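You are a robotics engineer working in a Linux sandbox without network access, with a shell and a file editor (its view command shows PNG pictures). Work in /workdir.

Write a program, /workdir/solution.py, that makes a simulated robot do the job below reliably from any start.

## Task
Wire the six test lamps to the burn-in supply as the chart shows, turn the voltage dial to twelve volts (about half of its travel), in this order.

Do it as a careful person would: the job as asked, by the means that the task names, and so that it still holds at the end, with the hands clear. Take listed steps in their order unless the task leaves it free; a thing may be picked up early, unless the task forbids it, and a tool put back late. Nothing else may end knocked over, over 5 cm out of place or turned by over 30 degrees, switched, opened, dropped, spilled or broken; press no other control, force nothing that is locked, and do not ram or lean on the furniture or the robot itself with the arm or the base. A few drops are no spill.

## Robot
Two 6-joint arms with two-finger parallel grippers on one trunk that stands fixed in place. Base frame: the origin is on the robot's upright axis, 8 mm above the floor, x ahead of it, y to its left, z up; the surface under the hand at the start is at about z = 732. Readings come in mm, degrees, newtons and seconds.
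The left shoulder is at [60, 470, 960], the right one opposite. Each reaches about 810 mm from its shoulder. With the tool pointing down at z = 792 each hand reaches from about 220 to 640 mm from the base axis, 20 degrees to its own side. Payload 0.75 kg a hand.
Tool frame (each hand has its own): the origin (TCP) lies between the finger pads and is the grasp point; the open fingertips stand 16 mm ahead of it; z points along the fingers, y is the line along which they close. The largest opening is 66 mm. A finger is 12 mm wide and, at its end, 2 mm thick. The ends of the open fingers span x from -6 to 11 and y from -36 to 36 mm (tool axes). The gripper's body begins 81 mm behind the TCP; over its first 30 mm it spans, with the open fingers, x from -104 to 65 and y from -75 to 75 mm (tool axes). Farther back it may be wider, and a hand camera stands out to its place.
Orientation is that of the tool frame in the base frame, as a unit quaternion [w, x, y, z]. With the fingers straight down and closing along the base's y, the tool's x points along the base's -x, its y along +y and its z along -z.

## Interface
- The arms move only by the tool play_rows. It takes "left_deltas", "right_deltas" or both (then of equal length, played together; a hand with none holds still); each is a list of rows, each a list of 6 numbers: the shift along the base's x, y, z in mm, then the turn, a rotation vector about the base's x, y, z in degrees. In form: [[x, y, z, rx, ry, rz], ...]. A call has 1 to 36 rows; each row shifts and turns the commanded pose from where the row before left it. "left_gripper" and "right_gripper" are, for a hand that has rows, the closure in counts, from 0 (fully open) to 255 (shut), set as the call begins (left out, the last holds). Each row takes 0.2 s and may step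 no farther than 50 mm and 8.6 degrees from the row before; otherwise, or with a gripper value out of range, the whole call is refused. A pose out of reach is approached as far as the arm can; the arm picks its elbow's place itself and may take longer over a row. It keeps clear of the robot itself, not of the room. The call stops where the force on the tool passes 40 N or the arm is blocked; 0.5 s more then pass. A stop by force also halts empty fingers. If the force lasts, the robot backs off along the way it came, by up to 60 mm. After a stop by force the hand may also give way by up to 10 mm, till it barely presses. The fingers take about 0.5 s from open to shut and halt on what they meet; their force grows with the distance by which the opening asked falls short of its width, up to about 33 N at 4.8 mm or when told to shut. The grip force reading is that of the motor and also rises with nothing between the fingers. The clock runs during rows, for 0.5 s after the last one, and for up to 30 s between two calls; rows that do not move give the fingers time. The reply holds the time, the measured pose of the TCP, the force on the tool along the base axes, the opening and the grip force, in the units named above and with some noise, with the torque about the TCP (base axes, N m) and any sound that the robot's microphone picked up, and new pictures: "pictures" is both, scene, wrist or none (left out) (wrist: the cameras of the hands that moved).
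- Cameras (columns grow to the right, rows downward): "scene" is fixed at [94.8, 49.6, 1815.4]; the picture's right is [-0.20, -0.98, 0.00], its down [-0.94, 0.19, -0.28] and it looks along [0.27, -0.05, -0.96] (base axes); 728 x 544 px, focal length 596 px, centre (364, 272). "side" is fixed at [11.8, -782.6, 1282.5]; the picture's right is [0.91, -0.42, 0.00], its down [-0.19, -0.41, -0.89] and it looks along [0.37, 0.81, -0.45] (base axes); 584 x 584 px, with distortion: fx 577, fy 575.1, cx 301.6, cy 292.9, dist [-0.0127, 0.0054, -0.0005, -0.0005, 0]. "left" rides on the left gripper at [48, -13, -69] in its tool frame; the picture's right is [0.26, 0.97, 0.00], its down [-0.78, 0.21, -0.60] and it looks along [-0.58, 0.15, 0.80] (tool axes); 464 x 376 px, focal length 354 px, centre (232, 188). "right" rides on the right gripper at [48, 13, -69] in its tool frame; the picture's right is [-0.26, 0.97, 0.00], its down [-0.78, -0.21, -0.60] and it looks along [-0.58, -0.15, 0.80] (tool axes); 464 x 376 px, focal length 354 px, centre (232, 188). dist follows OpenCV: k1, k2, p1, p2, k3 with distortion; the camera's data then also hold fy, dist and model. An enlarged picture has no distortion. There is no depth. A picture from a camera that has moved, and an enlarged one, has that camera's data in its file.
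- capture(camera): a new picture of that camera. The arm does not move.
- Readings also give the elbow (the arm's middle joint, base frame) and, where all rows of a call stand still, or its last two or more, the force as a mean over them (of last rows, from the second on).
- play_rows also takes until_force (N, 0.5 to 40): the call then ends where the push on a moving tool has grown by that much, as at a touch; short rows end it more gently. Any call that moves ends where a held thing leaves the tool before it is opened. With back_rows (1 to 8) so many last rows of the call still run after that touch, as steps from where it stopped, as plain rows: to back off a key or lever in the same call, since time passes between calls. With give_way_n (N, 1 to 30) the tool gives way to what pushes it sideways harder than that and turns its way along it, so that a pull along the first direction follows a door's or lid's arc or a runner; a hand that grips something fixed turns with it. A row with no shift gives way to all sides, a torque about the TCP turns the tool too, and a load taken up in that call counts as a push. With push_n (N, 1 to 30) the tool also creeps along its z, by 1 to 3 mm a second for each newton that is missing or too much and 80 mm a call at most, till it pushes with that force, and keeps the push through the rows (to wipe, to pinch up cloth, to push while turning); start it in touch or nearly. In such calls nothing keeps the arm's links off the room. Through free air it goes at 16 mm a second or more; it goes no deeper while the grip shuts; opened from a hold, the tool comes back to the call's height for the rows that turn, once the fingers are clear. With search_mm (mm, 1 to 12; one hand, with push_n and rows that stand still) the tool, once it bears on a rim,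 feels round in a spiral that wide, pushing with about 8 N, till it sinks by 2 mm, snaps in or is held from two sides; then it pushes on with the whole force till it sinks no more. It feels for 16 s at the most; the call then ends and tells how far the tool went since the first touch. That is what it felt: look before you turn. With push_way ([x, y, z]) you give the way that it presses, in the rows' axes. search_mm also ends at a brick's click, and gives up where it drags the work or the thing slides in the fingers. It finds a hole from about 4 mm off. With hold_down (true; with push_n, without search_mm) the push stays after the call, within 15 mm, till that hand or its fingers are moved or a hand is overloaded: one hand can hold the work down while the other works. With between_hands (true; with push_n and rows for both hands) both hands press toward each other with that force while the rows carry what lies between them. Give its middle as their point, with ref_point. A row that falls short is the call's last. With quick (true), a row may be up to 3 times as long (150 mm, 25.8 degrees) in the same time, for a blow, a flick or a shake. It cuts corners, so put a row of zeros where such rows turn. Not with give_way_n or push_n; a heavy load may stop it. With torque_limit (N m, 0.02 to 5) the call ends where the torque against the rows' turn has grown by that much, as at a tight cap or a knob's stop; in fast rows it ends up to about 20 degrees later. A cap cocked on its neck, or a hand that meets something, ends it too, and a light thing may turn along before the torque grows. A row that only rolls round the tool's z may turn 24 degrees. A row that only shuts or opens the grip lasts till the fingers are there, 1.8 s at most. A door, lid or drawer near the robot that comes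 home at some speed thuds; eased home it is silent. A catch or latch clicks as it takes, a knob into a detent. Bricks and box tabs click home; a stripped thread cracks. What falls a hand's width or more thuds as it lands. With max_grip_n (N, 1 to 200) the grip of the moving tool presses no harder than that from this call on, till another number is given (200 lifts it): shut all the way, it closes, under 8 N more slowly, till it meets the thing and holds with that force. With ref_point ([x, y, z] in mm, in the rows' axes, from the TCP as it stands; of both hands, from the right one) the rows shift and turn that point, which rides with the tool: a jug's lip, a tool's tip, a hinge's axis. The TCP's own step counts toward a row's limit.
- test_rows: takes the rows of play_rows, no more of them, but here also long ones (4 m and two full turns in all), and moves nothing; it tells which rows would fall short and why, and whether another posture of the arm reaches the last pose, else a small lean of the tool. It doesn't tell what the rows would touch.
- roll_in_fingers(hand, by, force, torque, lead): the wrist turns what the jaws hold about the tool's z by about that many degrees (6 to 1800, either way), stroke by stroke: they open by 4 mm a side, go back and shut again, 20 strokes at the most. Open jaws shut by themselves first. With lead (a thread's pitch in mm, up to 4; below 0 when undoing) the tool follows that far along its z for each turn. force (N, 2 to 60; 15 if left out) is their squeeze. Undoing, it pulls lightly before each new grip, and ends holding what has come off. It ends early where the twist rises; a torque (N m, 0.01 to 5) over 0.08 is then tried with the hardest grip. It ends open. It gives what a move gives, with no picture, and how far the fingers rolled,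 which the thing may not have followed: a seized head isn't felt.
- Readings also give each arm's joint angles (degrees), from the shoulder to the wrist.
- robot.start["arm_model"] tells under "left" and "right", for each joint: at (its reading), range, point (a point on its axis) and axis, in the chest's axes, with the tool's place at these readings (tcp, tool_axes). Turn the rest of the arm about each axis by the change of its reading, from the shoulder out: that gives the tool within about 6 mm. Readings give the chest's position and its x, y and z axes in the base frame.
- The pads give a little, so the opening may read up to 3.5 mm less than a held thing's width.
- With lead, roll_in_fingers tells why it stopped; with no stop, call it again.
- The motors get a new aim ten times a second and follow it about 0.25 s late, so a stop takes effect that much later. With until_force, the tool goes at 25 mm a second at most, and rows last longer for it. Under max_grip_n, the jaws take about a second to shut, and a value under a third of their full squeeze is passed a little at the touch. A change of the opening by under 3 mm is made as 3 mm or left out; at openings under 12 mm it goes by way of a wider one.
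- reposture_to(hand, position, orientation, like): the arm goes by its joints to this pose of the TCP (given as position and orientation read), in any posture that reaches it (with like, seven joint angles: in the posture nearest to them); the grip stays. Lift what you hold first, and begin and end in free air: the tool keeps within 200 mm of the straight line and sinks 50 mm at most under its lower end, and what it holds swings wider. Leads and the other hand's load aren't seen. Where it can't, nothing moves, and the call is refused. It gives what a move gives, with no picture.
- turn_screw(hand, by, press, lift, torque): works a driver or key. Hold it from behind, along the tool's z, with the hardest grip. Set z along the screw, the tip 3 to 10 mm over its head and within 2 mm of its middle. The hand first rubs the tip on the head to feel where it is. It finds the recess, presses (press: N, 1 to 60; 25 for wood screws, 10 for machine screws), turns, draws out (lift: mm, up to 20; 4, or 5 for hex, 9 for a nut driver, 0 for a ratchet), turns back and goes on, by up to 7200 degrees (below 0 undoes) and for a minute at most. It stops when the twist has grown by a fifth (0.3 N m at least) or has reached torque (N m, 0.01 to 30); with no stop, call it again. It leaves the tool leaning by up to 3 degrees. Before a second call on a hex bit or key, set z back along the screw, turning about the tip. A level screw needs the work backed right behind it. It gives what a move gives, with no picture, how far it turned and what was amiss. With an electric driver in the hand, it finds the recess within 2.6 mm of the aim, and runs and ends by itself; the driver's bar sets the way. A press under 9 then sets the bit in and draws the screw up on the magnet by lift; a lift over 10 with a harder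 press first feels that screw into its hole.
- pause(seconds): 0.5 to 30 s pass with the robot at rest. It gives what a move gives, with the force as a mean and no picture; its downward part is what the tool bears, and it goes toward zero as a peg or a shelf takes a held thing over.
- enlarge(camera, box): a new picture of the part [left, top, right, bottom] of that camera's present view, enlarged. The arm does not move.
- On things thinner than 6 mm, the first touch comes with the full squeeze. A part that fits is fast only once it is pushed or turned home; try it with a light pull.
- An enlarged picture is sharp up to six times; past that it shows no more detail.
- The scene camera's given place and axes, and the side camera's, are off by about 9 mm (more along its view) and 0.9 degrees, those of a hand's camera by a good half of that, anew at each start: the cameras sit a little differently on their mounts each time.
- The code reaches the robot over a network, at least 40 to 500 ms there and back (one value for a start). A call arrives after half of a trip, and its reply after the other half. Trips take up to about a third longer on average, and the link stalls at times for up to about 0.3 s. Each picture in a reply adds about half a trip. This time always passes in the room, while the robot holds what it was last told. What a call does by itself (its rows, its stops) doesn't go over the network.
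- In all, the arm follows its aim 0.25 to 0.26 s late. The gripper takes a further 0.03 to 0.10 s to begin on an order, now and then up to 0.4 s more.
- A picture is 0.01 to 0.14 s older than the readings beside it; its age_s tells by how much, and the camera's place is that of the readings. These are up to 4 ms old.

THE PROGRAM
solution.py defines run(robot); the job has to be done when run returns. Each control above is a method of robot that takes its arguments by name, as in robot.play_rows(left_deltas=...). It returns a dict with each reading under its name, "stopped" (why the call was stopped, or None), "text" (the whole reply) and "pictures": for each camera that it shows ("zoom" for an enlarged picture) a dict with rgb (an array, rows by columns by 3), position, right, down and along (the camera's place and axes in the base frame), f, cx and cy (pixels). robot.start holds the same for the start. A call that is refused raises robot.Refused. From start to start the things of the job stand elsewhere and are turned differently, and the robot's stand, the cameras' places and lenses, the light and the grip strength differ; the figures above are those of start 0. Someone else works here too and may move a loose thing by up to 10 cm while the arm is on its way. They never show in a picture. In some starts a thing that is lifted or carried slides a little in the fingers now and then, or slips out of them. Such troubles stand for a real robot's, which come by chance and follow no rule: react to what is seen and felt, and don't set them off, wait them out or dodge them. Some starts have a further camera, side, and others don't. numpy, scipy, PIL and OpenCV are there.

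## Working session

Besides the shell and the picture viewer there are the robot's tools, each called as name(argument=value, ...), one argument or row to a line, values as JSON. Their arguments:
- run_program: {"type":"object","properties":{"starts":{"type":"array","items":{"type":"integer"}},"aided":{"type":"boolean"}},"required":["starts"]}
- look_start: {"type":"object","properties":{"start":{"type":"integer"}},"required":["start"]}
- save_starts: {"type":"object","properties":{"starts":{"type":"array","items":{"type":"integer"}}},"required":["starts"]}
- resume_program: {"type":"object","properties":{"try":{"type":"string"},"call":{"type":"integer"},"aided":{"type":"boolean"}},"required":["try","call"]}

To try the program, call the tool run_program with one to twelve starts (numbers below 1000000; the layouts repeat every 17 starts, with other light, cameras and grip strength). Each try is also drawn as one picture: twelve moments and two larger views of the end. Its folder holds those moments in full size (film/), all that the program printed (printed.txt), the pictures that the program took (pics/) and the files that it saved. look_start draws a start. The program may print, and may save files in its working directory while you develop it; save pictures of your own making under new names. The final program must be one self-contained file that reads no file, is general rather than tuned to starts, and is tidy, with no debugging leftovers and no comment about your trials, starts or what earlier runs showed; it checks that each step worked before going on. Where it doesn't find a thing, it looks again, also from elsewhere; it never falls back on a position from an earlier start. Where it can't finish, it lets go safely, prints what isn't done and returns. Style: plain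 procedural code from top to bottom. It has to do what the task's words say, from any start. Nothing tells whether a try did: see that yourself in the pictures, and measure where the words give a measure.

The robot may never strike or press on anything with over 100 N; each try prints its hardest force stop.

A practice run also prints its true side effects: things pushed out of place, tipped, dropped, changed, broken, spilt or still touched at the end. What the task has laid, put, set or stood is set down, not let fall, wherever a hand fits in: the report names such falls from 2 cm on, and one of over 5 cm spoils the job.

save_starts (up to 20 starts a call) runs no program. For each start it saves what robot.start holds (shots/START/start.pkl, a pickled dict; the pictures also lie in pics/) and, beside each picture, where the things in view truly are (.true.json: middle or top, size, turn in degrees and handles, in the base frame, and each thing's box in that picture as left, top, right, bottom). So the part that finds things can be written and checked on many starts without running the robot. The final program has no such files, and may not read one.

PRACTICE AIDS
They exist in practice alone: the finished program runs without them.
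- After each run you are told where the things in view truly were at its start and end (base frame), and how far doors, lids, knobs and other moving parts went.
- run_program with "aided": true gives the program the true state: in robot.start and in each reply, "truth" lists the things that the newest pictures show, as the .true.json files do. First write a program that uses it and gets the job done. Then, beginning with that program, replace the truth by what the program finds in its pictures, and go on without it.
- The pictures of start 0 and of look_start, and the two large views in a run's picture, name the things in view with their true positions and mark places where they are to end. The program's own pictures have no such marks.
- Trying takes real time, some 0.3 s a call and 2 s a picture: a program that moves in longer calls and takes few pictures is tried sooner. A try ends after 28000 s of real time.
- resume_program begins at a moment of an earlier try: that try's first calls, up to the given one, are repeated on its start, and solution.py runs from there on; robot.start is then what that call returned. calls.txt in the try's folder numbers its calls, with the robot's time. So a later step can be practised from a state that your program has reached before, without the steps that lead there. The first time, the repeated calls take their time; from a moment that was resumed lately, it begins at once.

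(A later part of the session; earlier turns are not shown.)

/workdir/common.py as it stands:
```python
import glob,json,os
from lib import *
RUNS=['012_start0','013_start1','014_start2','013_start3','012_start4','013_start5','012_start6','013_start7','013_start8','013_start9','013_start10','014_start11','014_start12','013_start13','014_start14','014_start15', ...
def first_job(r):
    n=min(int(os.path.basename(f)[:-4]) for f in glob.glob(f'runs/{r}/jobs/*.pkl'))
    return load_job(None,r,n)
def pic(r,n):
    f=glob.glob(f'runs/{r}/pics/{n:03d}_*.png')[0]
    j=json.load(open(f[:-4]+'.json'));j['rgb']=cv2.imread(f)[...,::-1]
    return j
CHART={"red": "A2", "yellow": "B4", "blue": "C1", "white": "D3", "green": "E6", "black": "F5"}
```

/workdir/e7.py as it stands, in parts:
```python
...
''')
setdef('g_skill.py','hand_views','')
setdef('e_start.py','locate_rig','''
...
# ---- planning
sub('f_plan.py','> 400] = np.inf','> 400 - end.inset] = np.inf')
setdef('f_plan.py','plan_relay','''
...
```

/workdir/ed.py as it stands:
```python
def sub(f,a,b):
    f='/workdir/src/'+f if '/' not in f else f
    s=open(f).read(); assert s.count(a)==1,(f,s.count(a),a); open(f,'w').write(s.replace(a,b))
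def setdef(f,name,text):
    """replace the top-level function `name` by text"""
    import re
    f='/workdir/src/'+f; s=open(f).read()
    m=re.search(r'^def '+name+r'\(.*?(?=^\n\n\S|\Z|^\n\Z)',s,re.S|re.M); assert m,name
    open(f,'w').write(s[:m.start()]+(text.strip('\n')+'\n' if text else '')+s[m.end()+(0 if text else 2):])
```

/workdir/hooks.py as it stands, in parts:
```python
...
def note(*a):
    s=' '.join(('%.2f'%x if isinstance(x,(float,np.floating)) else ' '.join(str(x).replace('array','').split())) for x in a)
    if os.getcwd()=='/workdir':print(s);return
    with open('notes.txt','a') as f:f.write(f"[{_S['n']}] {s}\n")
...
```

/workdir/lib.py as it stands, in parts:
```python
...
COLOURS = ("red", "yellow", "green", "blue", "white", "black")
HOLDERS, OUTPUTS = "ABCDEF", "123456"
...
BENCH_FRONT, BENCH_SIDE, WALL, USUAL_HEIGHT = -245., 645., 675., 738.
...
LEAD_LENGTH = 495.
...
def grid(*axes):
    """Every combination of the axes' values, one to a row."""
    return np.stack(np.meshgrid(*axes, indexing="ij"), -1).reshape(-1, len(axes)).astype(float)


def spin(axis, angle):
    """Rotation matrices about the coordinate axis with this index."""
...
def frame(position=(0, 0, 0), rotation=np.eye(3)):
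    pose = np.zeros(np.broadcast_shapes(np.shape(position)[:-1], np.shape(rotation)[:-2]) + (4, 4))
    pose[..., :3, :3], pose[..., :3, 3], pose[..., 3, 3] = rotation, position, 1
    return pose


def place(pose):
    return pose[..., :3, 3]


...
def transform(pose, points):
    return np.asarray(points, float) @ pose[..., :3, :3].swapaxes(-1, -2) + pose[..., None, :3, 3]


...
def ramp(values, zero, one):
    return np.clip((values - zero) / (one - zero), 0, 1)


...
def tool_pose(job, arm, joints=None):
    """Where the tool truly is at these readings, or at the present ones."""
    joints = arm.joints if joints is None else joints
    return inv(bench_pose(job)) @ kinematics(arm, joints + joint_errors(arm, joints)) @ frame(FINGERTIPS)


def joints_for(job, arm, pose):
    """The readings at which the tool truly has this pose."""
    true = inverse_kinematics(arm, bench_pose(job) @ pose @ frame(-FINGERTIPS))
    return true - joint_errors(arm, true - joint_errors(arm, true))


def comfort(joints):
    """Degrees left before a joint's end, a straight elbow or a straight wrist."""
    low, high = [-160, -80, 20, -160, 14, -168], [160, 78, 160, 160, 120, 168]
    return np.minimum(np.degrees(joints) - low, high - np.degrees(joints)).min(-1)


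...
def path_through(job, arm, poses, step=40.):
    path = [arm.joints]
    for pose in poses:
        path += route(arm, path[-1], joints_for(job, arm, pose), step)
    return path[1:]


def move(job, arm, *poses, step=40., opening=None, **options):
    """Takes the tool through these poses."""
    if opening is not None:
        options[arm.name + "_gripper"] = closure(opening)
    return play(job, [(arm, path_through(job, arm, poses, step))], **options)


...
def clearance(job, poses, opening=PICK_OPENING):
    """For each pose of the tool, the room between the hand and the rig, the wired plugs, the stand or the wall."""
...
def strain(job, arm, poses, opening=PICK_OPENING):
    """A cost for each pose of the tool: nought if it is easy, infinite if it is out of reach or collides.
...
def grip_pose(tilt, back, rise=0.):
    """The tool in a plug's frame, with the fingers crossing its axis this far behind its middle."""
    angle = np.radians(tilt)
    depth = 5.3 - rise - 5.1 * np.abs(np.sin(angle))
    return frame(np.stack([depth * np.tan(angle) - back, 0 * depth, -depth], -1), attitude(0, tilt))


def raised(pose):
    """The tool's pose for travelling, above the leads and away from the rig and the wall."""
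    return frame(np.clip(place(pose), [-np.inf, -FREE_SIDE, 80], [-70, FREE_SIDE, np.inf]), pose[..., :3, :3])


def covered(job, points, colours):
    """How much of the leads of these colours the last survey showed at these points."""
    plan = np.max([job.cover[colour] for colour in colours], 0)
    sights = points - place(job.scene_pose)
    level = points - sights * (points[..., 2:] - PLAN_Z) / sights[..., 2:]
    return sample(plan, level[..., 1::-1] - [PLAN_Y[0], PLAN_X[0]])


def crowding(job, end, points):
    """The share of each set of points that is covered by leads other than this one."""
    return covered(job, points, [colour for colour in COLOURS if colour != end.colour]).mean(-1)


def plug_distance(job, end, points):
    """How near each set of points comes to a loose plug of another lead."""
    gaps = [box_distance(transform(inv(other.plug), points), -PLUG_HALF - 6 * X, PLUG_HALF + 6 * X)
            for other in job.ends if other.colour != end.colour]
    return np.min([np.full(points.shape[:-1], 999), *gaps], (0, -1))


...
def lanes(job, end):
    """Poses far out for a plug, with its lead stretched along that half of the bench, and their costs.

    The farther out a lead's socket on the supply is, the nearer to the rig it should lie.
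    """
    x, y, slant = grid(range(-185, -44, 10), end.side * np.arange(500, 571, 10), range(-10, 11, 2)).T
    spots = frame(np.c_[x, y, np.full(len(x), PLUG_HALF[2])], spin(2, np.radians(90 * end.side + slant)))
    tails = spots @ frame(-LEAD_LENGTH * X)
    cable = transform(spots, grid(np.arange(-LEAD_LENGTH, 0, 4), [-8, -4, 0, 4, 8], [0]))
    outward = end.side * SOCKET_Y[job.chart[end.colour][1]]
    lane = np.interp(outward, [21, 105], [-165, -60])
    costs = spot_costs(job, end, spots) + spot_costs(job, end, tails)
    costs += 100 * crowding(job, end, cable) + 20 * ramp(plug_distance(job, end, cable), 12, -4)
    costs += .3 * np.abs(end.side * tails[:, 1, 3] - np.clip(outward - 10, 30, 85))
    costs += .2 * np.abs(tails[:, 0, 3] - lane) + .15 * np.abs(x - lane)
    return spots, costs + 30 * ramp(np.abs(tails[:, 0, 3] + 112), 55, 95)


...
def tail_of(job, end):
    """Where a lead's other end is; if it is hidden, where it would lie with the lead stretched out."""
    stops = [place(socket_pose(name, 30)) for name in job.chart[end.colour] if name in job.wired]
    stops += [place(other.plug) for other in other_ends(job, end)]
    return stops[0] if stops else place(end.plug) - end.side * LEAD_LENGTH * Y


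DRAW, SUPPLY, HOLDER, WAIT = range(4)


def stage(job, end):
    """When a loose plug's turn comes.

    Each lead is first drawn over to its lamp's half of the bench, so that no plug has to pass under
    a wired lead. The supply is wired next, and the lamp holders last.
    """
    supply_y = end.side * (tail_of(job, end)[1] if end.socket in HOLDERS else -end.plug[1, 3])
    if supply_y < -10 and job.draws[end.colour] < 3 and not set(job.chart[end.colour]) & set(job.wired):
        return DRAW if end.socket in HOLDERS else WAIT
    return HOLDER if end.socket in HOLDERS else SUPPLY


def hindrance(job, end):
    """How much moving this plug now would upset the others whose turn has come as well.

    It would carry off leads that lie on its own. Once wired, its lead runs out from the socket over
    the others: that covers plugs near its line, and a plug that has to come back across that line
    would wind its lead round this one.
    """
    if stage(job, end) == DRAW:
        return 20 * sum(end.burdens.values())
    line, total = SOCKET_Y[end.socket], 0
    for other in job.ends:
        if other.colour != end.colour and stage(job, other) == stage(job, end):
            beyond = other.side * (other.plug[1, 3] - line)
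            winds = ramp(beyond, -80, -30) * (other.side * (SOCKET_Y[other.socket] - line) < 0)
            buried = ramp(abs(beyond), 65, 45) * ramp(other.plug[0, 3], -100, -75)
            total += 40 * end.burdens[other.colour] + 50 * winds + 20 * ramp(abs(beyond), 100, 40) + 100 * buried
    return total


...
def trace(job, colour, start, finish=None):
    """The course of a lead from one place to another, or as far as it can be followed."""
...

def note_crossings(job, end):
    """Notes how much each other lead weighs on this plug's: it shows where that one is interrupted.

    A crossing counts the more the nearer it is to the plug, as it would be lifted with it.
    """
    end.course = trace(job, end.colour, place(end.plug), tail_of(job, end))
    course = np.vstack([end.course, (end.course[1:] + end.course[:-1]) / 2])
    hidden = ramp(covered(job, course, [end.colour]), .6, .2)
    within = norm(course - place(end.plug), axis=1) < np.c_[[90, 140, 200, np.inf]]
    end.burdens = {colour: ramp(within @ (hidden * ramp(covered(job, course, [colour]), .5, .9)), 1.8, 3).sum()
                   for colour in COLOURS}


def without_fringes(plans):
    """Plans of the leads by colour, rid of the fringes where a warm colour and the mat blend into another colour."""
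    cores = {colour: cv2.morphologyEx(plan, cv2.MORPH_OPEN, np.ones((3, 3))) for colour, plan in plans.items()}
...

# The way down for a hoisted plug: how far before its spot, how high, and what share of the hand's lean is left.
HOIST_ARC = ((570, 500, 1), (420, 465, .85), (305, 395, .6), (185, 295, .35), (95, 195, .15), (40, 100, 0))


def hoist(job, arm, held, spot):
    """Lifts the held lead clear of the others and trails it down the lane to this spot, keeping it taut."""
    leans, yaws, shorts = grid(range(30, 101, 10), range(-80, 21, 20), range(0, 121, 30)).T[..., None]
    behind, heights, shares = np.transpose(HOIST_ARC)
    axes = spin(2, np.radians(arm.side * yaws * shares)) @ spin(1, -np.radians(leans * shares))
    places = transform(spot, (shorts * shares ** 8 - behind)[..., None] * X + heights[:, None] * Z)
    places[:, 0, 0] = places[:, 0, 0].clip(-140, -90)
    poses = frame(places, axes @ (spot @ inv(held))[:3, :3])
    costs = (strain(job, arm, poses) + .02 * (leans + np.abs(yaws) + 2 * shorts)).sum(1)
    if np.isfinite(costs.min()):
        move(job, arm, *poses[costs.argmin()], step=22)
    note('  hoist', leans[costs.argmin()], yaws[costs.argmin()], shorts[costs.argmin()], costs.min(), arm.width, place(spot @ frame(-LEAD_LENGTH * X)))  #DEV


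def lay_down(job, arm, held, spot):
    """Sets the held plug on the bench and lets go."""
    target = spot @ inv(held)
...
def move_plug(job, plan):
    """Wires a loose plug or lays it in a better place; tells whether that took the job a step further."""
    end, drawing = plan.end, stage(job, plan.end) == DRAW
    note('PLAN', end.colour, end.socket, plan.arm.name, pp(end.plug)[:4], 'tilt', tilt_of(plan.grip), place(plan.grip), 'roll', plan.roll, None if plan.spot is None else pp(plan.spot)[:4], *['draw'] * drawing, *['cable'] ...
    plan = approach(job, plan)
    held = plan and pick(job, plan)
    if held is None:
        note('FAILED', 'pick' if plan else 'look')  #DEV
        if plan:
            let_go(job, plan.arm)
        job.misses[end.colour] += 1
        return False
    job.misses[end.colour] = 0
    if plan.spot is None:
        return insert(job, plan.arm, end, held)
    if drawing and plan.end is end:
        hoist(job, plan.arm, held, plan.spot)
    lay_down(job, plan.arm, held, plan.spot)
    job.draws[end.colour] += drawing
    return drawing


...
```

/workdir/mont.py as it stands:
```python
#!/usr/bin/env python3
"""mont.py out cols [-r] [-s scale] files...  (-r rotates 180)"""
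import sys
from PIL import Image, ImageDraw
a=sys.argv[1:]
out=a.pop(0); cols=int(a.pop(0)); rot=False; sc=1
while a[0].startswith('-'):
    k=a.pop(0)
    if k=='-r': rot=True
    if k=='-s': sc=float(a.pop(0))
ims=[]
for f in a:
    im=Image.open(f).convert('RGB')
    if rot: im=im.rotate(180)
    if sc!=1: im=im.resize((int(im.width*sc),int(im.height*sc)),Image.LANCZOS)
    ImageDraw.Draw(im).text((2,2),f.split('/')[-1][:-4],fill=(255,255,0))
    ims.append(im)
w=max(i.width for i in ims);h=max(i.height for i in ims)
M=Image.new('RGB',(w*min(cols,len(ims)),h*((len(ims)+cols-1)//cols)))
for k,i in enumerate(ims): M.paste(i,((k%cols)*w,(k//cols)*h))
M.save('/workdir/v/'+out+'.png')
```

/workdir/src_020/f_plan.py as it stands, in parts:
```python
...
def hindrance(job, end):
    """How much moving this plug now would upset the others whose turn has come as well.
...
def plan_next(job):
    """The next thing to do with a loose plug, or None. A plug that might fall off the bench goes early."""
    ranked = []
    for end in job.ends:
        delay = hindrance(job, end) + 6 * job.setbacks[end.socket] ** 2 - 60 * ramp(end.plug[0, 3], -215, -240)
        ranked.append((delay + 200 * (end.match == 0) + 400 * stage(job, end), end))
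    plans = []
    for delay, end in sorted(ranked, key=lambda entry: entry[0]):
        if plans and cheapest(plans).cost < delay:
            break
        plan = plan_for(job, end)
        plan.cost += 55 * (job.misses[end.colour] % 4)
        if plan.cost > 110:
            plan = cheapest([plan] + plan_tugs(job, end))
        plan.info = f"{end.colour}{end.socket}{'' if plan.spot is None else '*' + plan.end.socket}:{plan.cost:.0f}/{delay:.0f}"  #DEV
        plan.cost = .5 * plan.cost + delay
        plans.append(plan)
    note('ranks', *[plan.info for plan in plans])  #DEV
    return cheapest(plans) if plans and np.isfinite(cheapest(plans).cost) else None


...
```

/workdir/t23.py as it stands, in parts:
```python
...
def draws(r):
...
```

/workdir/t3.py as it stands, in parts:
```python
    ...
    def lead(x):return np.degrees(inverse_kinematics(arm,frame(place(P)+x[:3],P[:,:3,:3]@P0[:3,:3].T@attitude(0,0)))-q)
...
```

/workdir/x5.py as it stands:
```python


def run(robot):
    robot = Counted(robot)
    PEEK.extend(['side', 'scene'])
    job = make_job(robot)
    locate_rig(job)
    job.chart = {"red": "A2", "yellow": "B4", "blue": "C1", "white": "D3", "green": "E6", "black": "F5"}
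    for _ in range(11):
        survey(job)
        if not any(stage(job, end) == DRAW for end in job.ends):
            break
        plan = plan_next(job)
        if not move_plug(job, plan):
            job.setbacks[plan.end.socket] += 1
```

```bash
cd /workdir && cat > e.py <<'E'
from ed import *
G='g_skill.py';F='f_plan.py'
sub(G,'''# The way down for a hoisted plug: how far before its spot, how high, and what share of the hand's lean is left.
HOIST_ARC = ((570, 500, 1), (420, 465, .85), (305, 395, .6), (185, 295, .35), (95, 195, .15), (40, 100, 0))''',
'''# The way of a hoisted plug: how far before its spot, how high, and what share of its turn upward it has made.
HOIST_ARC = ((400, 200, .7), (560, 515, 1), (420, 475, .85), (305, 400, .6), (185, 295, .35), (95, 195, .15))''')
setdef(G,'hoist','''
def hoist(job, arm, held, spot):
    """Lifts the held lead clear of the others and trails it down the lane to this spot, keeping it taut.

    The pin is turned upward early, so that a lead which lies across this one slides off it.
    """
    pitches, swings, shorts = grid(range(50, 91, 10), range(-140, 141, 20), range(0, 121, 30)).T[..., None]
    behind, heights, shares = np.transpose(HOIST_ARC)
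    axes = spin(2, np.radians(swings * shares)) @ spin(1, -np.radians(pitches * shares))
    poses = spot @ frame((shorts * shares ** 8 - behind)[..., None] * X + heights[:, None] * Z, axes) @ inv(held)
    poses[:, :2, 0, 3] = poses[:, :2, 0, 3].clip(-150, -50)
    costs = (strain(job, arm, poses) + .01 * (np.abs(swings) + 4 * (90 - pitches + shorts))).sum(1)
    if np.isfinite(costs.min()):
        move(job, arm, *poses[costs.argmin()], step=22)
    note('  hoist', pitches[costs.argmin()], swings[costs.argmin()], shorts[costs.argmin()], costs.min(), arm.width, place(spot @ frame(-LEAD_LENGTH * X)))  #DEV
''')
sub(G,'''    if drawing and plan.end is end:''','''    if drawing and plan.end is end and not end.neighbours:''')
setdef(G,'note_crossings','''
def note_crossings(job, end):
    """Notes the other leads that lie close by this plug, and how much each one weighs on its lead.

    A lead on top shows where this one is interrupted. It counts the more the nearer it is to the plug.
    """
    around = transform(end.plug, grid(range(-45, 13, 2), range(-14, 15, 2), [0]))
    end.neighbours = {colour for colour in COLOURS if covered(job, around, [colour]).mean() > .04} - {end.colour}
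    end.course = trace(job, end.colour, place(end.plug), tail_of(job, end))
    course = np.vstack([end.course, (end.course[1:] + end.course[:-1]) / 2])
    hidden = ramp(covered(job, course, [end.colour]), .6, .2)
    within = norm(course - place(end.plug), axis=1) < np.c_[[90, 140, 200, np.inf]]
    end.burdens = {colour: ramp(within @ (hidden * ramp(covered(job, course, [colour]), .5, .9)), 1.8, 3).sum()
                   for colour in COLOURS}
''')
sub(F,'''    cable = transform(spots, grid(np.arange(-LEAD_LENGTH, 0, 4), [-8, -4, 0, 4, 8], [0]))''','''    cable = transform(spots, grid(np.arange(-LEAD_LENGTH, 0, 5), range(-12, 13, 4), [0]))''')
sub(F,'[-165, -60]','[-160, -60]')
sub(F,'''100 * crowding(job, end, cable) + 20 * ramp(plug_distance(job, end, cable), 12, -4)''','''200 * crowding(job, end, cable) + 25 * ramp(plug_distance(job, end, cable[:, 3::7]), 32, 5)''')
sub(F,'''    costs += .2 * np.abs(tails[:, 0, 3] - lane) + .15 * np.abs(x - lane)
    return spots, costs + 30 * ramp(np.abs(tails[:, 0, 3] + 112), 55, 95)''','''    costs += .15 * np.abs(tails[:, 0, 3] - lane) + .1 * np.abs(x - lane)
    return spots, costs + 40 * ramp(np.abs(tails[:, 0, 3] + 108), 53, 90)''')
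sub(F,'''DRAW, SUPPLY, HOLDER, WAIT = range(4)
''','''def needs_drawing(job, end):
    """Whether this plug's lead reaches into the wrong half of the bench or, before any wiring, lies untidily."""
    here, there = place(end.plug), tail_of(job, end)
    astray = end.side * (there[1] if end.socket in HOLDERS else -here[1]) < -10
    touching = any(other.neighbours and end.colour in {other.colour, *other.neighbours} for other in job.ends)
    untidy = touching or abs(here[1] - there[1]) < 400 or min(here[0], there[0]) < BENCH_FRONT + 35
    tries = 4 if astray else 3 if untidy and not job.wired else 0
    return job.draws[end.colour] < tries and end.colour not in job.wired.values()


DRAW, SUPPLY, HOLDER, WAIT = range(4)
''')
setdef(F,'stage','''
def stage(job, end):
    """When a loose plug's turn comes.

    Each lead is first drawn out of the heap by its lamp's plug and laid in a lane on that half of the bench,
    so that no plug has to pass under a wired lead. The supply is wired next, and the lamp holders last.
    """
    if needs_drawing(job, end):
        return DRAW if end.socket in HOLDERS else WAIT
    return HOLDER if end.socket in HOLDERS else SUPPLY
''')
sub(F,'''        return 20 * sum(end.burdens.values())''','''        return 20 * sum(end.burdens.values()) + 70 * bool(end.neighbours) + 50 * job.draws[end.colour]''')
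sub(F,'''    It would carry off leads that lie on its own. Once''','''    It would carry off leads that lie on or by it. Once''')
E
python e.py; python build.py x5.py; cat > t27.py <<'E'
from common import *
import lib,time
def fake(job,arm,*poses,step=0):
    path=np.array(path_through(job,arm,poses,step));T=tool_pose(job,arm,path)
    out.append('c%.0f r%.0f n%d'%(comfort(path).min(),clearance(job,T).min(),len(path)))
lib.move=fake;lib.note=lambda *a:out.append('%.0f,%.0f,%.0f:%.0f |'%(a[1][0],a[2][0],a[3][0],a[4]))
for r in ['018_start%d'%n for n in (51,52,53,54,55,56,57,63,64,65,66,67)]:
    job=first_job(r);out=[]
    for arm in job.arms:
        for x in (-60,-160):
            g=grip_pose(15,5);spot=frame((x,550*arm.side,6.5),spin(2,arm.side*np.pi/2))
            arm.joints=joints_for(job,arm,raised(frame((-120,250*arm.side,6.5),spot[:3,:3])@g))
            hoist(job,arm,inv(g),spot)
    print(r[9:],job.bench[:2].round(),*out)
E
python t27.py
```

```text
51 [478. -31.] c26 r51 n60 90,-100,0:6 | c18 r57 n60 90,-100,0:6 | c18 r48 n56 90,80,0:5 | c18 r54 n57 90,100,0:6 |
52 [475.  44.] c25 r47 n56 90,-80,0:5 | c12 r54 n57 90,-80,0:6 | c17 r51 n59 90,100,0:6 | c20 r56 n61 90,120,0:7 |
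53 [450. -32.] c27 r51 n59 90,-100,0:6 | c14 r57 n59 90,-100,0:6 | c19 r48 n56 90,80,0:5 | c14 r55 n57 90,100,0:7 |
54 [468.  -9.] c21 r48 n59 90,-80,0:5 | c19 r54 n59 90,-80,0:5 | c22 r52 n60 90,100,0:6 | c17 r46 n61 90,120,0:7 |
55 [453.  25.] c20 r48 n56 90,-80,0:5 | c15 r54 n57 90,-100,0:6 | c29 r50 n59 90,100,0:6 | c16 r54 n59 90,100,0:6 |
56 [486. -23.] c30 r50 n59 90,-100,0:6 | c16 r55 n58 90,-80,0:5 | c23 r50 n59 90,100,0:6 | c18 r56 n60 90,120,0:7 |
57 [490.  74.] c14 r46 n54 90,-60,0:4 | c22 r53 n56 90,-80,0:5 | c16 r52 n60 90,120,0:7 | c16 r57 n61 90,120,0:7 |
63 [518.  26.] c32 r50 n59 90,-100,0:6 | c20 r56 n59 90,-100,0:6 | c30 r51 n60 90,100,0:6 | c13 r56 n59 90,80,0:6 |
64 [562.  59.] c29 r49 n59 90,-100,0:6 | c20 r55 n60 90,-80,0:5 | c14 r52 n59 90,120,0:8 | c25 r56 n57 90,100,0:6 |
65 [483. 116.] c13 r47 n57 90,-60,0:4 | c18 r55 n59 90,-100,0:6 | c21 r52 n59 90,120,0:7 | c27 r57 n59 90,120,0:7 |
66 [463. -49.] c30 r50 n59 90,-100,0:6 | c22 r56 n59 90,-100,0:6 | c19 r48 n58 90,80,0:5 | c14 r50 n57 90,100,0:6 |
67 [526.  23.] c31 r50 n58 90,-100,0:6 | c12 r55 n58 90,-80,0:6 | c25 r50 n59 90,100,0:6 | c26 r56 n59 90,100,0:6 |
```

```bash
cd /workdir && cat > e.py <<'E'
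from ed import *
G='g_skill.py';F='f_plan.py'
sub(F,'''        delay = hindrance(job, end) + 6 * job.setbacks[end.socket] ** 2 - 60 * ramp(end.plug[0, 3], -215, -240)
''','''        peril = ramp(min(end.plug[0, 3], tail_of(job, end)[0] + 3) - BENCH_FRONT, 25, 0)
        delay = hindrance(job, end) + 6 * job.setbacks[end.socket] ** 2 - 250 * peril
''')
sub(F,'A plug that might fall','A lead that might fall')
E
python e.py; sed -i 's/range(11)/range(16)/' x5.py; python build.py x5.py; python t15.py 020_start59:37:128 020_start61:95 020_start67:30
```

```text
== 020_start59 37
weak green 0.68 [ -88.1 -197.8 6.5 -91.3]
ranks yellowB*B:48/0 blueC*C:51/0 whiteD*D:4/0
PLAN 2 white D 0 right [-175.7 -280.8 6.5 -89.2] tilt 15.00 [-3.9 0. -4. ] roll 0 [-175. -520. 6.5 -92. ]
4.0 2.3
== 020_start59 128
weak green 0.65 [ -87.7 -196.7 6.5 -90.8]
ranks blackF*F:5/40
PLAN 42 black F 0 right [-119.9 -344.8 6.5 -93.2] tilt 20.00 [-3.7 0. -3.6] roll 0 [-115. -550. 6.5 -88. ]
3.7 0.8
== 020_start61 95
ranks redA*A:21/0
PLAN 11 red A 0 left [-29.7 351.4 6.5 79. ] tilt 20.00 [-3.7 0. -3.6] roll -21 [-65. 550. 6.5 88. ]
2.3 0.8
== 020_start67 30
ranks redA*A:21/0 greenE*E:47/0 blueC*C:33/0 whiteD*D:16/0
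PLAN 8 white D 0 right [-180.3 -284. 6.5 -90.1] tilt 20.00 [-3.7 0. -3.6] roll 0 [-165. -550. 6.5 -90. ]
2.8 2.9
```

run_program(
  starts=[51,52,53,54,55,56,59,61,64,65,66,67],
)

```text
start 51: the program ran to its end; ended at 867 s after 331 calls; force stops 0; side effects: none; picture: runs/022_start51/film.png
truly, at the start (base frame, mm): red lead middle [380.0, 93.0, 751.0]; red plug middle [390.0, 344.0, 755.0], turned -97.0 degrees; red plug middle [370.0, -158.0, 755.0], turned -35.0 degrees; yellow lead middle [326.0, -150.0, 752.0]; yellow plug middle [281.0, 96.0, 755.0], turned -5.0 degrees; yellow plug middle [369.0, -397.0, 755.0], turned -101.0 degrees; blue lead middle [432.0, -40.0, 751.0]; blue plug middle [436.0, 212.0, 755.0], turned -75.0 degrees; blue plug middle [426.0, -292.0, 755.0], turned -77.0 degrees; white lead middle [310.0, -115.0, 754.0]; white plug middle [319.0, 133.0, 755.0], turned -84.0 degrees; white plug middle [281.0, -363.0, 755.0], turned 175.0 degrees; green lead middle [335.0, -19.0, 751.0]; green plug middle [284.0, 228.0, 755.0], turned -10.0 degrees; green plug middle [380.0, -266.0, 755.0], turned -48.0 degrees; black lead middle [337.0, -43.0, 752.0]
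truly, at the end (base frame, mm): red lead middle [366.0, 270.0, 751.0]; red plug middle [368.0, 522.0, 755.0], turned -61.0 degrees; red plug middle [369.0, 18.0, 755.0], turned 45.0 degrees; yellow lead middle [277.0, 249.0, 751.0]; yellow plug middle [297.0, 497.0, 755.0], turned -83.0 degrees; yellow plug middle [283.0, 4.0, 755.0], turned 176.0 degrees; blue lead middle [415.0, 290.0, 751.0]; blue plug middle [428.0, 542.0, 755.0], turned 85.0 degrees; blue plug middle [401.0, 39.0, 755.0], turned 76.0 degrees; white lead middle [309.0, -299.0, 752.0]; white plug middle [374.0, -58.0, 757.0], turned -116.0 degrees; white plug middle [283.0, -546.0, 755.0], turned -98.0 degrees; green lead middle [407.0, -347.0, 751.0]; green plug middle [370.0, -103.0, 755.0], turned -37.0 degrees; green plug middle [411.0, -597.0, 755.0], turned -70.0 degrees; black lead middle [340.0, -317.0, 752.0]

start 52: the program ran to its end; ended at 438 s after 180 calls; force stops 0; side effects: none; picture: runs/022_start52/film.png
truly, at the start (base frame, mm): red lead middle [411.0, 175.0, 740.0]; red plug middle [389.0, 425.0, 743.0], turned -81.0 degrees; red plug middle [435.0, -76.0, 744.0], turned -88.0 degrees; yellow lead middle [259.0, 11.0, 739.0]; yellow plug middle [258.0, 263.0, 743.0], turned -63.0 degrees; yellow plug middle [260.0, -241.0, 743.0], turned -56.0 degrees; blue lead middle [426.0, 22.0, 740.0]; blue plug middle [423.0, 272.0, 743.0], turned -83.0 degrees; blue plug middle [418.0, -229.0, 743.0], turned -80.0 degrees; white lead middle [302.0, -93.0, 739.0]; white plug middle [292.0, 158.0, 743.0], turned -82.0 degrees; white plug middle [311.0, -345.0, 743.0], turned -49.0 degrees; green lead middle [403.0, 112.0, 742.0]; green plug middle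 [447.0, 342.0, 743.0], turned -31.0 degrees; green plug middle [390.0, -111.0, 743.0], turned -77.0 degrees; black lead middle [347.0, -34.0, 739.0]
truly, at the end (base frame, mm): red lead middle [377.0, 344.0, 739.0]; red plug middle [368.0, 596.0, 743.0], turned -86.0 degrees; red plug middle [392.0, 92.0, 743.0], turned 5.0 degrees; yellow lead middle [304.0, 326.0, 739.0]; yellow plug middle [305.0, 578.0, 743.0], turned 6.0 degrees; yellow plug middle [300.0, 74.0, 743.0], turned 31.0 degrees; blue lead middle [416.0, 364.0, 739.0]; blue plug middle [431.0, 616.0, 743.0], turned -59.0 degrees; blue plug middle [412.0, 112.0, 743.0], turned 44.0 degrees; white lead middle [289.0, -211.0, 739.0]; white plug middle [282.0, 41.0, 743.0], turned 81.0 degrees; white plug middle [293.0, -463.0, 743.0], turned 91.0 degrees; green lead middle [402.0, -274.0, 739.0]; green plug middle [419.0, -22.0, 743.0], turned 69.0 degrees; green plug middle [392.0, -525.0, 743.0], turned 32.0 degrees; black lead middle [332.0, -251.0, 739.0]

start 53: the program ran to its end; ended at 1175 s after 408 calls; force stops 0; side effects: none; picture: runs/022_start53/film.png
truly, at the start (base frame, mm): red lead middle [349.0, 79.0, 749.0]; red plug middle [365.0, 324.0, 752.0], turned 167.0 degrees; red plug middle [316.0, -167.0, 752.0], turned 71.0 degrees; yellow lead middle [236.0, 13.0, 748.0]; yellow plug middle [237.0, 265.0, 752.0], turned -63.0 degrees; yellow plug middle [235.0, -239.0, 752.0], turned -57.0 degrees; blue lead middle [412.0, -45.0, 748.0]; blue plug middle [426.0, 206.0, 752.0], turned -78.0 degrees; blue plug middle [397.0, -297.0, 752.0], turned -78.0 degrees; white lead middle [346.0, -123.0, 749.0]; white plug middle [310.0, 121.0, 752.0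], turned -73.0 degrees; white plug middle [342.0, -374.0, 752.0], turned 84.0 degrees; green lead middle [359.0, 26.0, 748.0]; green plug middle [321.0, 271.0, 752.0], turned -43.0 degrees; green plug middle [378.0, -223.0, 752.0], turned -85.0 degrees; black lead middle [301.0, -10.0, 748.0]
truly, at the end (base frame, mm): red lead middle [405.0, 292.0, 753.0]; red plug middle [374.0, 512.0, 753.0], turned -3.0 degrees; red plug middle [351.0, 59.0, 752.0], turned 156.0 degrees; yellow lead middle [287.0, 253.0, 749.0]; yellow plug middle [274.0, 504.0, 753.0], turned -90.0 degrees; yellow plug middle [305.0, 2.0, 752.0], turned -92.0 degrees; blue lead middle [334.0, 294.0, 751.0]; blue plug middle [328.0, 536.0, 753.0], turned -18.0 degrees; blue plug middle [320.0, 44.0, 752.0], turned -177.0 degrees; white lead middle [272.0, -300.0, 748.0]; white plug middle [287.0, -49.0, 752.0], turned 162.0 degrees; white plug middle [272.0, -550.0, 752.0], turned -55.0 degrees; green lead middle [367.0, -349.0, 748.0]; green plug middle [368.0, -96.0, 752.0], turned -55.0 degrees; green plug middle [369.0, -601.0, 752.0], turned -20.0 degrees; black lead middle [306.0, -328.0, 748.0]

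start 54: the program ran to its end; ended at 403 s after 172 calls; force stops 0; side effects: none; picture: runs/022_start54/film.png
truly, at the start (base frame, mm): red lead middle [403.0, 102.0, 736.0]; red plug middle [465.0, 337.0, 739.0], turned -178.0 degrees; red plug middle [358.0, -131.0, 741.0], turned 11.0 degrees; yellow lead middle [256.0, -38.0, 735.0]; yellow plug middle [281.0, 213.0, 739.0], turned -69.0 degrees; yellow plug middle [230.0, -288.0, 739.0], turned -62.0 degrees; blue lead middle [437.0, -6.0, 735.0]; blue plug middle [466.0, 244.0, 739.0], turned -114.0 degrees; blue plug middle [408.0, -256.0, 739.0], turned -84.0 degrees; white lead middle [346.0, -184.0, 736.0]; white plug middle [317.0, 66.0, 739.0], turned -86.0 degrees; white plug middle [373.0, -434.0, 739.0], turned -20.0 degrees; green lead middle [385.0, 3.0, 736.0]; green plug middle [407.0, 253.0, 739.0], turned -28.0 degrees; green plug middle [360.0, -247.0, 739.0], turned -90.0 degrees; black lead middle [329.0, -16.0, 735.0]
truly, at the end (base frame, mm): red lead middle [391.0, 297.0, 736.0]; red plug middle [412.0, 547.0, 739.0], turned -95.0 degrees; red plug middle [367.0, 46.0, 739.0], turned 29.0 degrees; yellow lead middle [326.0, 294.0, 736.0]; yellow plug middle [356.0, 544.0, 739.0], turned 76.0 degrees; yellow plug middle [293.0, 44.0, 739.0], turned 66.0 degrees; blue lead middle [442.0, 312.0, 736.0]; blue plug middle [478.0, 562.0, 739.0], turned -73.0 degrees; blue plug middle [409.0, 62.0, 739.0], turned 66.0 degrees; white lead middle [278.0, -263.0, 736.0]; white plug middle [301.0, -13.0, 739.0], turned -135.0 degrees; white plug middle [263.0, -514.0, 739.0], turned 64.0 degrees; green lead middle [353.0, -318.0, 735.0]; green plug middle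 [377.0, -67.0, 739.0], turned 92.0 degrees; green plug middle [327.0, -568.0, 739.0], turned -3.0 degrees; black lead middle [314.0, -257.0, 735.0]

start 55: the program ran to its end; ended at 741 s after 310 calls; force stops 0; side effects: none; picture: runs/022_start55/film.png
truly, at the start (base frame, mm): red lead middle [306.0, 64.0, 741.0]; red plug middle [275.0, 313.0, 744.0], turned -79.0 degrees; red plug middle [336.0, -185.0, 744.0], turned -58.0 degrees; yellow lead middle [256.0, -132.0, 741.0]; yellow plug middle [234.0, 119.0, 744.0], turned -58.0 degrees; yellow plug middle [278.0, -383.0, 744.0], turned -52.0 degrees; blue lead middle [390.0, -29.0, 741.0]; blue plug middle [412.0, 222.0, 744.0], turned -91.0 degrees; blue plug middle [368.0, -280.0, 744.0], turned -95.0 degrees; white lead middle [351.0, -101.0, 741.0]; white plug middle [273.0, 131.0, 744.0], turned -80.0 degrees; white plug middle [401.0, -344.0, 744.0], turned 9.0 degrees; green lead middle [368.0, 119.0, 741.0]; green plug middle [350.0, 370.0, 744.0], turned -77.0 degrees; green plug middle [387.0, -132.0, 745.0], turned -85.0 degrees; black lead middle [276.0, -2.0, 741.0]
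truly, at the end (base frame, mm): red lead middle [336.0, 339.0, 741.0]; red plug middle [336.0, 588.0, 745.0], turned -97.0 degrees; red plug middle [331.0, 88.0, 744.0], turned 163.0 degrees; yellow lead middle [288.0, 298.0, 741.0]; yellow plug middle [276.0, 549.0, 745.0], turned -90.0 degrees; yellow plug middle [309.0, 47.0, 744.0], turned 71.0 degrees; blue lead middle [379.0, 340.0, 741.0]; blue plug middle [386.0, 587.0, 746.0], turned -25.0 degrees; blue plug middle [364.0, 89.0, 744.0], turned 167.0 degrees; white lead middle [357.0, -262.0, 743.0]; white plug middle [351.0, -15.0, 744.0], turned -89.0 degrees; white plug middle [408.0, -501.0, 744.0], turned 166.0 degrees; green lead middle [348.0, -290.0, 741.0]; green plug middle [314.0, -43.0, 744.0], turned 145.0 degrees; green plug middle [365.0, -541.0, 744.0], turned 154.0 degrees; black lead middle [296.0, -288.0, 741.0]

start 56: the program ran to its end; ended at 593 s after 216 calls; force stops 0; side effects: none; picture: runs/022_start56/film.png
truly, at the start (base frame, mm): red lead middle [372.0, 83.0, 750.0]; red plug middle [380.0, 335.0, 753.0], turned -47.0 degrees; red plug middle [359.0, -168.0, 753.0], turned -102.0 degrees; yellow lead middle [266.0, -37.0, 749.0]; yellow plug middle [303.0, 212.0, 753.0], turned -72.0 degrees; yellow plug middle [229.0, -286.0, 753.0], turned -65.0 degrees; blue lead middle [443.0, -31.0, 749.0]; blue plug middle [470.0, 216.0, 753.0], turned -68.0 degrees; blue plug middle [411.0, -275.0, 753.0], turned -128.0 degrees; white lead middle [311.0, -87.0, 749.0]; white plug middle [334.0, 164.0, 753.0], turned -89.0 degrees; white plug middle [288.0, -338.0, 753.0], turned -56.0 degrees; green lead middle [433.0, 20.0, 750.0]; green plug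 middle [456.0, 269.0, 753.0], turned -113.0 degrees; green plug middle [448.0, -228.0, 753.0], turned -57.0 degrees; black lead middle [357.0, -13.0, 750.0]
truly, at the end (base frame, mm): red lead middle [392.0, 288.0, 749.0]; red plug middle [425.0, 537.0, 753.0], turned 69.0 degrees; red plug middle [379.0, 38.0, 753.0], turned 148.0 degrees; yellow lead middle [359.0, 281.0, 749.0]; yellow plug middle [392.0, 531.0, 753.0], turned -48.0 degrees; yellow plug middle [325.0, 31.0, 753.0], turned -103.0 degrees; blue lead middle [456.0, 296.0, 749.0]; blue plug middle [482.0, 547.0, 753.0], turned -31.0 degrees; blue plug middle [430.0, 46.0, 753.0], turned -69.0 degrees; white lead middle [278.0, -280.0, 749.0]; white plug middle [296.0, -30.0, 753.0], turned 99.0 degrees; white plug middle [268.0, -531.0, 753.0], turned 135.0 degrees; green lead middle [379.0, -329.0, 749.0]; green plug middle [398.0, -78.0, 753.0], turned 95.0 degrees; green plug middle [364.0, -581.0, 753.0], turned 63.0 degrees; black lead middle [333.0, -320.0, 749.0]

start 59: the program ran to its end; ended at 703 s after 298 calls; force stops 1, the hardest at 40 N; side effects: none; picture: runs/022_start59/film.png
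truly, at the start (base frame, mm): red lead middle [351.0, 123.0, 741.0]; red plug middle [324.0, 371.0, 742.0], turned -123.0 degrees; red plug middle [375.0, -126.0, 755.0], turned 2.0 degrees; yellow lead middle [234.0, 23.0, 738.0]; yellow plug middle [229.0, 275.0, 742.0], turned -62.0 degrees; yellow plug middle [240.0, -229.0, 742.0], turned -55.0 degrees; blue lead middle [418.0, 50.0, 738.0]; blue plug middle [420.0, 302.0, 742.0], turned -74.0 degrees; blue plug middle [415.0, -202.0, 742.0], turned -76.0 degrees; white lead middle [270.0, 50.0, 738.0]; white plug middle [258.0, 301.0, 742.0], turned -81.0 degrees; white plug middle [283.0, -202.0, 742.0], turned -48.0 degrees; green lead middle [370.0, 135.0, 738.0]; green plug middle [372.0, 387.0, 742.0], turned -90.0 degrees; green plug middle [367.0, -116.0, 742.0], turned 10.0 degrees; black lead middle [351.0, -18.0, 741.0]
truly, at the end (base frame, mm): red lead middle [347.0, 371.0, 743.0]; red plug middle [357.0, 619.0, 745.0], turned 176.0 degrees; red plug middle [392.0, 129.0, 742.0], turned 17.0 degrees; yellow lead middle [290.0, 360.0, 739.0]; yellow plug middle [314.0, 608.0, 742.0], turned 125.0 degrees; yellow plug middle [247.0, 114.0, 742.0], turned 30.0 degrees; blue lead middle [383.0, 394.0, 739.0]; blue plug middle [391.0, 638.0, 745.0], turned -20.0 degrees; blue plug middle [413.0, 152.0, 742.0], turned -166.0 degrees; white lead middle [279.0, -190.0, 739.0]; white plug middle [273.0, 61.0, 742.0], turned 91.0 degrees; white plug middle [287.0, -442.0, 742.0], turned 97.0 degrees; green lead middle [391.0, -238.0, 738.0]; green plug middle [374.0, 14.0, 742.0], turned -30.0 degrees; green plug middle [407.0, -489.0, 742.0], turned -9.0 degrees; black lead middle [306.0, -226.0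, 739.0]

start 61: the program ran to its end; ended at 432 s after 181 calls; force stops 0; side effects: none; picture: runs/022_start61/film.png
truly, at the start (base frame, mm): red lead middle [436.0, 204.0, 740.0]; red plug middle [480.0, 451.0, 743.0], turned -101.0 degrees; red plug middle [393.0, -43.0, 743.0], turned -77.0 degrees; yellow lead middle [317.0, -48.0, 741.0]; yellow plug middle [288.0, 202.0, 743.0], turned 6.0 degrees; yellow plug middle [350.0, -296.0, 743.0], turned -100.0 degrees; blue lead middle [447.0, 60.0, 740.0]; blue plug middle [472.0, 311.0, 743.0], turned -175.0 degrees; blue plug middle [423.0, -190.0, 743.0], turned -82.0 degrees; white lead middle [337.0, 163.0, 741.0]; white plug middle [352.0, 414.0, 743.0], turned 84.0 degrees; white plug middle [339.0, -88.0, 743.0], turned -81.0 degrees; green lead middle [448.0, 170.0, 741.0]; green plug middle [434.0, 414.0, 743.0], turned -19.0 degrees; green plug middle [411.0, -60.0, 744.0], turned -133.0 degrees; black lead middle [331.0, 45.0, 740.0]
truly, at the end (base frame, mm): red lead middle [393.0, 389.0, 741.0]; red plug middle [349.0, 637.0, 743.0], turned -30.0 degrees; red plug middle [418.0, 139.0, 743.0], turned 128.0 degrees; yellow lead middle [390.0, 378.0, 740.0]; yellow plug middle [400.0, 630.0, 743.0], turned 78.0 degrees; yellow plug middle [383.0, 126.0, 743.0], turned 51.0 degrees; blue lead middle [452.0, 418.0, 740.0]; blue plug middle [459.0, 670.0, 743.0], turned 82.0 degrees; blue plug middle [448.0, 166.0, 743.0], turned 85.0 degrees; white lead middle [333.0, -178.0, 740.0]; white plug middle [346.0, 73.0, 743.0], turned 170.0 degrees; white plug middle [317.0, -430.0, 743.0], turned 59.0 degrees; green lead middle [425.0, -218.0, 740.0]; green plug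 middle [412.0, 34.0, 743.0], turned 94.0 degrees; green plug middle [436.0, -469.0, 743.0], turned 85.0 degrees; black lead middle [364.0, -198.0, 740.0]

start 64: the program ran to its end; ended at 435 s after 181 calls; force stops 0; side effects: none; picture: runs/022_start64/film.png
truly, at the start (base frame, mm): red lead middle [449.0, 172.0, 734.0]; red plug middle [426.0, 422.0, 738.0], turned -177.0 degrees; red plug middle [460.0, -79.0, 738.0], turned -84.0 degrees; yellow lead middle [354.0, 31.0, 734.0]; yellow plug middle [347.0, 283.0, 738.0], turned -62.0 degrees; yellow plug middle [360.0, -220.0, 738.0], turned -55.0 degrees; blue lead middle [534.0, 49.0, 734.0]; blue plug middle [518.0, 300.0, 738.0], turned 87.0 degrees; blue plug middle [552.0, -202.0, 738.0], turned 111.0 degrees; white lead middle [423.0, -120.0, 734.0]; white plug middle [403.0, 131.0, 738.0], turned -80.0 degrees; white plug middle [443.0, -371.0, 738.0], turned -46.0 degrees; green lead middle [494.0, -31.0, 734.0]; green plug middle [493.0, 221.0, 738.0], turned -80.0 degrees; green plug middle [496.0, -282.0, 738.0], turned 77.0 degrees; black lead middle [458.0, 48.0, 735.0]
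truly, at the end (base frame, mm): red lead middle [439.0, 333.0, 734.0]; red plug middle [421.0, 584.0, 738.0], turned -85.0 degrees; red plug middle [460.0, 82.0, 738.0], turned 6.0 degrees; yellow lead middle [367.0, 318.0, 734.0]; yellow plug middle [349.0, 569.0, 738.0], turned -31.0 degrees; yellow plug middle [379.0, 67.0, 738.0], turned 13.0 degrees; blue lead middle [481.0, 363.0, 734.0]; blue plug middle [461.0, 614.0, 738.0], turned 77.0 degrees; blue plug middle [510.0, 112.0, 738.0], turned 91.0 degrees; white lead middle [417.0, -236.0, 734.0]; white plug middle [396.0, 15.0, 738.0], turned 54.0 degrees; white plug middle [442.0, -486.0, 738.0], turned 67.0 degrees; green lead middle [521.0, -267.0, 734.0]; green plug middle [503.0, -16.0, 738.0], turned 75.0 degrees; green plug middle [543.0, -517.0, 738.0], turned -19.0 degrees; black lead middle [461.0, -253.0, 734.0]

start 65: the program ran to its end; ended at 477 s after 194 calls; force stops 0; side effects: none; picture: runs/022_start65/film.png
truly, at the start (base frame, mm): red lead middle [359.0, 158.0, 733.0]; red plug middle [341.0, 409.0, 737.0], turned -101.0 degrees; red plug middle [377.0, -93.0, 737.0], turned -44.0 degrees; yellow lead middle [318.0, -23.0, 735.0]; yellow plug middle [275.0, 223.0, 737.0], turned 19.0 degrees; yellow plug middle [346.0, -272.0, 737.0], turned -128.0 degrees; blue lead middle [416.0, 42.0, 733.0]; blue plug middle [428.0, 288.0, 737.0], turned -114.0 degrees; blue plug middle [402.0, -206.0, 737.0], turned -64.0 degrees; white lead middle [299.0, 9.0, 733.0]; white plug middle [304.0, 253.0, 737.0], turned -118.0 degrees; white plug middle [291.0, -239.0, 737.0], turned -49.0 degrees; green lead middle [416.0, 110.0, 734.0]; green plug middle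 [380.0, 359.0, 737.0], turned -170.0 degrees; green plug middle [462.0, -137.0, 737.0], turned 46.0 degrees; black lead middle [330.0, 92.0, 733.0]
truly, at the end (base frame, mm): red lead middle [340.0, 412.0, 733.0]; red plug middle [322.0, 662.0, 737.0], turned -94.0 degrees; red plug middle [357.0, 162.0, 737.0], turned -46.0 degrees; yellow lead middle [302.0, 385.0, 734.0]; yellow plug middle [265.0, 632.0, 738.0], turned -87.0 degrees; yellow plug middle [338.0, 137.0, 737.0], turned -154.0 degrees; blue lead middle [396.0, 429.0, 733.0]; blue plug middle [393.0, 681.0, 737.0], turned 90.0 degrees; blue plug middle [400.0, 177.0, 737.0], turned 92.0 degrees; white lead middle [302.0, -168.0, 733.0]; white plug middle [293.0, 83.0, 737.0], turned -118.0 degrees; white plug middle [321.0, -418.0, 737.0], turned -69.0 degrees; green lead middle [413.0, -207.0, 733.0]; green plug middle [389.0, 42.0, 737.0], turned -41.0 degrees; green plug middle [458.0, -455.0, 737.0], turned 5.0 degrees; black lead middle [352.0, -193.0, 733.0]

start 66: the program ran to its end; ended at 903 s after 328 calls; force stops 0; side effects: none; picture: runs/022_start66/film.png
truly, at the start (base frame, mm): red lead middle [343.0, 60.0, 735.0]; red plug middle [343.0, 312.0, 738.0], turned -81.0 degrees; red plug middle [338.0, -191.0, 738.0], turned -68.0 degrees; yellow lead middle [258.0, -86.0, 734.0]; yellow plug middle [276.0, 165.0, 738.0], turned -67.0 degrees; yellow plug middle [240.0, -337.0, 738.0], turned -61.0 degrees; blue lead middle [427.0, -18.0, 734.0]; blue plug middle [444.0, 234.0, 738.0], turned -76.0 degrees; blue plug middle [410.0, -269.0, 738.0], turned -77.0 degrees; white lead middle [294.0, -175.0, 734.0]; white plug middle [308.0, 77.0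, 738.0], turned -89.0 degrees; white plug middle [280.0, -426.0, 738.0], turned -56.0 degrees; green lead middle [406.0, 70.0, 734.0]; green plug middle [437.0, 320.0, 738.0], turned -95.0 degrees; green plug middle [375.0, -180.0, 738.0], turned -53.0 degrees; black lead middle [332.0, -97.0, 734.0]
truly, at the end (base frame, mm): red lead middle [379.0, 262.0, 735.0]; red plug middle [380.0, 508.0, 740.0], turned -20.0 degrees; red plug middle [390.0, 12.0, 738.0], turned 177.0 degrees; yellow lead middle [319.0, 241.0, 734.0]; yellow plug middle [348.0, 486.0, 738.0], turned -118.0 degrees; yellow plug middle [335.0, -2.0, 738.0], turned -58.0 degrees; blue lead middle [429.0, 277.0, 736.0]; blue plug middle [453.0, 526.0, 740.0], turned -103.0 degrees; blue plug middle [413.0, 27.0, 738.0], turned 176.0 degrees; white lead middle [257.0, -496.0, 736.0]; white plug middle [337.0, -278.0, 738.0], turned 170.0 degrees; white plug middle [317.0, -613.0, 739.0], turned 112.0 degrees; green lead middle [367.0, -359.0, 734.0]; green plug middle [391.0, -109.0, 738.0], turned 154.0 degrees; green plug middle [355.0, -610.0, 738.0], turned -48.0 degrees; black lead middle [350.0, -308.0, 734.0]

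start 67: the program ran to its end; ended at 783 s after 282 calls; force stops 0; side effects: none; picture: runs/022_start67/film.png
truly, at the start (base frame, mm): red lead middle [417.0, 72.0, 735.0]; red plug middle [404.0, 317.0, 738.0], turned -129.0 degrees; red plug middle [419.0, -174.0, 738.0], turned -95.0 degrees; yellow lead middle [371.0, -91.0, 734.0]; yellow plug middle [316.0, 153.0, 738.0], turned 73.0 degrees; yellow plug middle [411.0, -338.0, 738.0], turned -65.0 degrees; blue lead middle [473.0, 59.0, 734.0]; blue plug middle [464.0, 311.0, 738.0], turned -71.0 degrees; blue plug middle [482.0, -193.0, 738.0], turned -73.0 degrees; white lead middle [335.0, -9.0, 735.0]; white plug middle [330.0, 242.0, 738.0], turned 11.0 degrees; white plug middle [346.0, -259.0, 738.0], turned -105.0 degrees; green lead middle [441.0, 69.0, 734.0]; green plug middle [432.0, 320.0, 738.0], turned -68.0 degrees; green plug middle [449.0, -183.0, 738.0], turned -52.0 degrees; black lead middle [417.0, -24.0, 734.0]
truly, at the end (base frame, mm): red lead middle [423.0, 337.0, 735.0]; red plug middle [401.0, 571.0, 741.0], turned -16.0 degrees; red plug middle [390.0, 94.0, 738.0], turned 158.0 degrees; yellow lead middle [336.0, 294.0, 734.0]; yellow plug middle [315.0, 545.0, 738.0], turned -53.0 degrees; yellow plug middle [352.0, 44.0, 738.0], turned -21.0 degrees; blue lead middle [457.0, 346.0, 734.0]; blue plug middle [453.0, 598.0, 738.0], turned 87.0 degrees; blue plug middle [462.0, 95.0, 738.0], turned 168.0 degrees; white lead middle [378.0, -270.0, 734.0]; white plug middle [382.0, -20.0, 738.0], turned -81.0 degrees; white plug middle [369.0, -520.0, 738.0], turned -59.0 degrees; green lead middle [410.0, -284.0, 734.0]; green plug middle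 [405.0, -33.0, 738.0], turned 166.0 degrees; green plug middle [409.0, -535.0, 738.0], turned -77.0 degrees; black lead middle [452.0, -270.0, 734.0]
```

```bash
cd /workdir; python t23.py 022; python sm.py 022 | cut -c1-150; fs=""; for r in runs/022_*; do fs="$fs $(ls $r/drawn/*plan.png | tail -1)"; done; python mont.py a 2 -s 0.7 $fs
```

```text
51 L0 red blu whi gre(bla1.0) yel(whi1.2) whi bla(whi1.0):376@171 bla gre(whi1.0) gre(whi1.0) whi(bla1.0):526@274
52 L1 whi yel bla(gre1.0) red(gre1.0):E33@98 blu
53 L2 whi red blu gre(red1.0) yel:336@126 bla(whi2.3) bla yel whi red(blu1.0):162@236 blu:244@262 bla blu red(blu1.0)
54 L3 whi gre red bla yel
55 L4 yel bla blu(gre1.0):E31@70 blu whi(yel1.0gre1.0) gre red(yel2.0) gre yel red gre whi(gre2.0):657@264
56 L5 whi yel blu(gre1.0):E26@69 gre(blu1.0) bla(red1.0yel1.0):A260@112 yel:335@133 red
59 L8 whi bla(red1.0):A179@55 yel yel blu:242@123 red(bla1.0) gre(red1.0) bla red blu red
61 L10 yel whi bla(whi1.0) red(gre1.0):E28@92 blu gre(red1.0)
64 L13 whi yel blu red(bla1.0) bla
65 L14 red gre yel bla whi blu(gre1.0)
66 L15 red gre yel whi blu whi blu whi blu bla(red1.0whi3.0):3220@247 red
67 L16 whi red blu gre yel(whi2.0) red gre:F27@175 red gre
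022 free 73 >25 5 >80 0
022 burdened 29 >25 11 >80 3
== 022_start51
== 022_start52
== 022_start53
[183] blaFr> (-130,-555,-95) t20 r0 s68(-3,-0,1) re1r* b68,67(z4 p3) at(0,1,-0) w11.9
[208] yelBl> (-165,503,99) t20 r0 X FAILED look
[320] bluCl> (-128,569,76) t25 r0 s74(-4,-2,0) re1l* b76,87(z8 p1) at(1,-0,0) w11.9
[345] redAl> (-62,555,73) t15 r0 s84(-5,-2,1) re2l* b89,91(z8 p-3) at(-1,-1,-0) w16.8 stray 16.80 FAILED pick
[367] redAl> (-65,556,76) t10 r14 s83(-5,-2,1) re9l* b68,91(z9 p-10) at(0,0,1) w11.9
== 022_start54
== 022_start55
== 022_start56
== 022_start59
[86] yelBl> (-219,198,91) t15 r28 s87(-2,-2,0) b92,93(z7 p-0) at(0,-0,1) X w0.0 FAILED pick
[190] blaFr> (-118,-546,-86) t20 r0 s63(-0,-0,0) re0r* b67,68(z5 p-2) at(-1,-1,-0) w11.9
== 022_start61
== 022_start64
[130] blaFr> (-56,-240,-60) t20 r7 s68(-0,-4,3) re4r* b68,70(z6 p5) at(-0,-1,-0) w11.8
== 022_start65
== 022_start66
[254] blaFr> (-144,-310,-96) t15 r0 s45(-0,1,0) re51r* b46,53(z2 p-2) at(-0,-1,0) w11.9
== 022_start67
```

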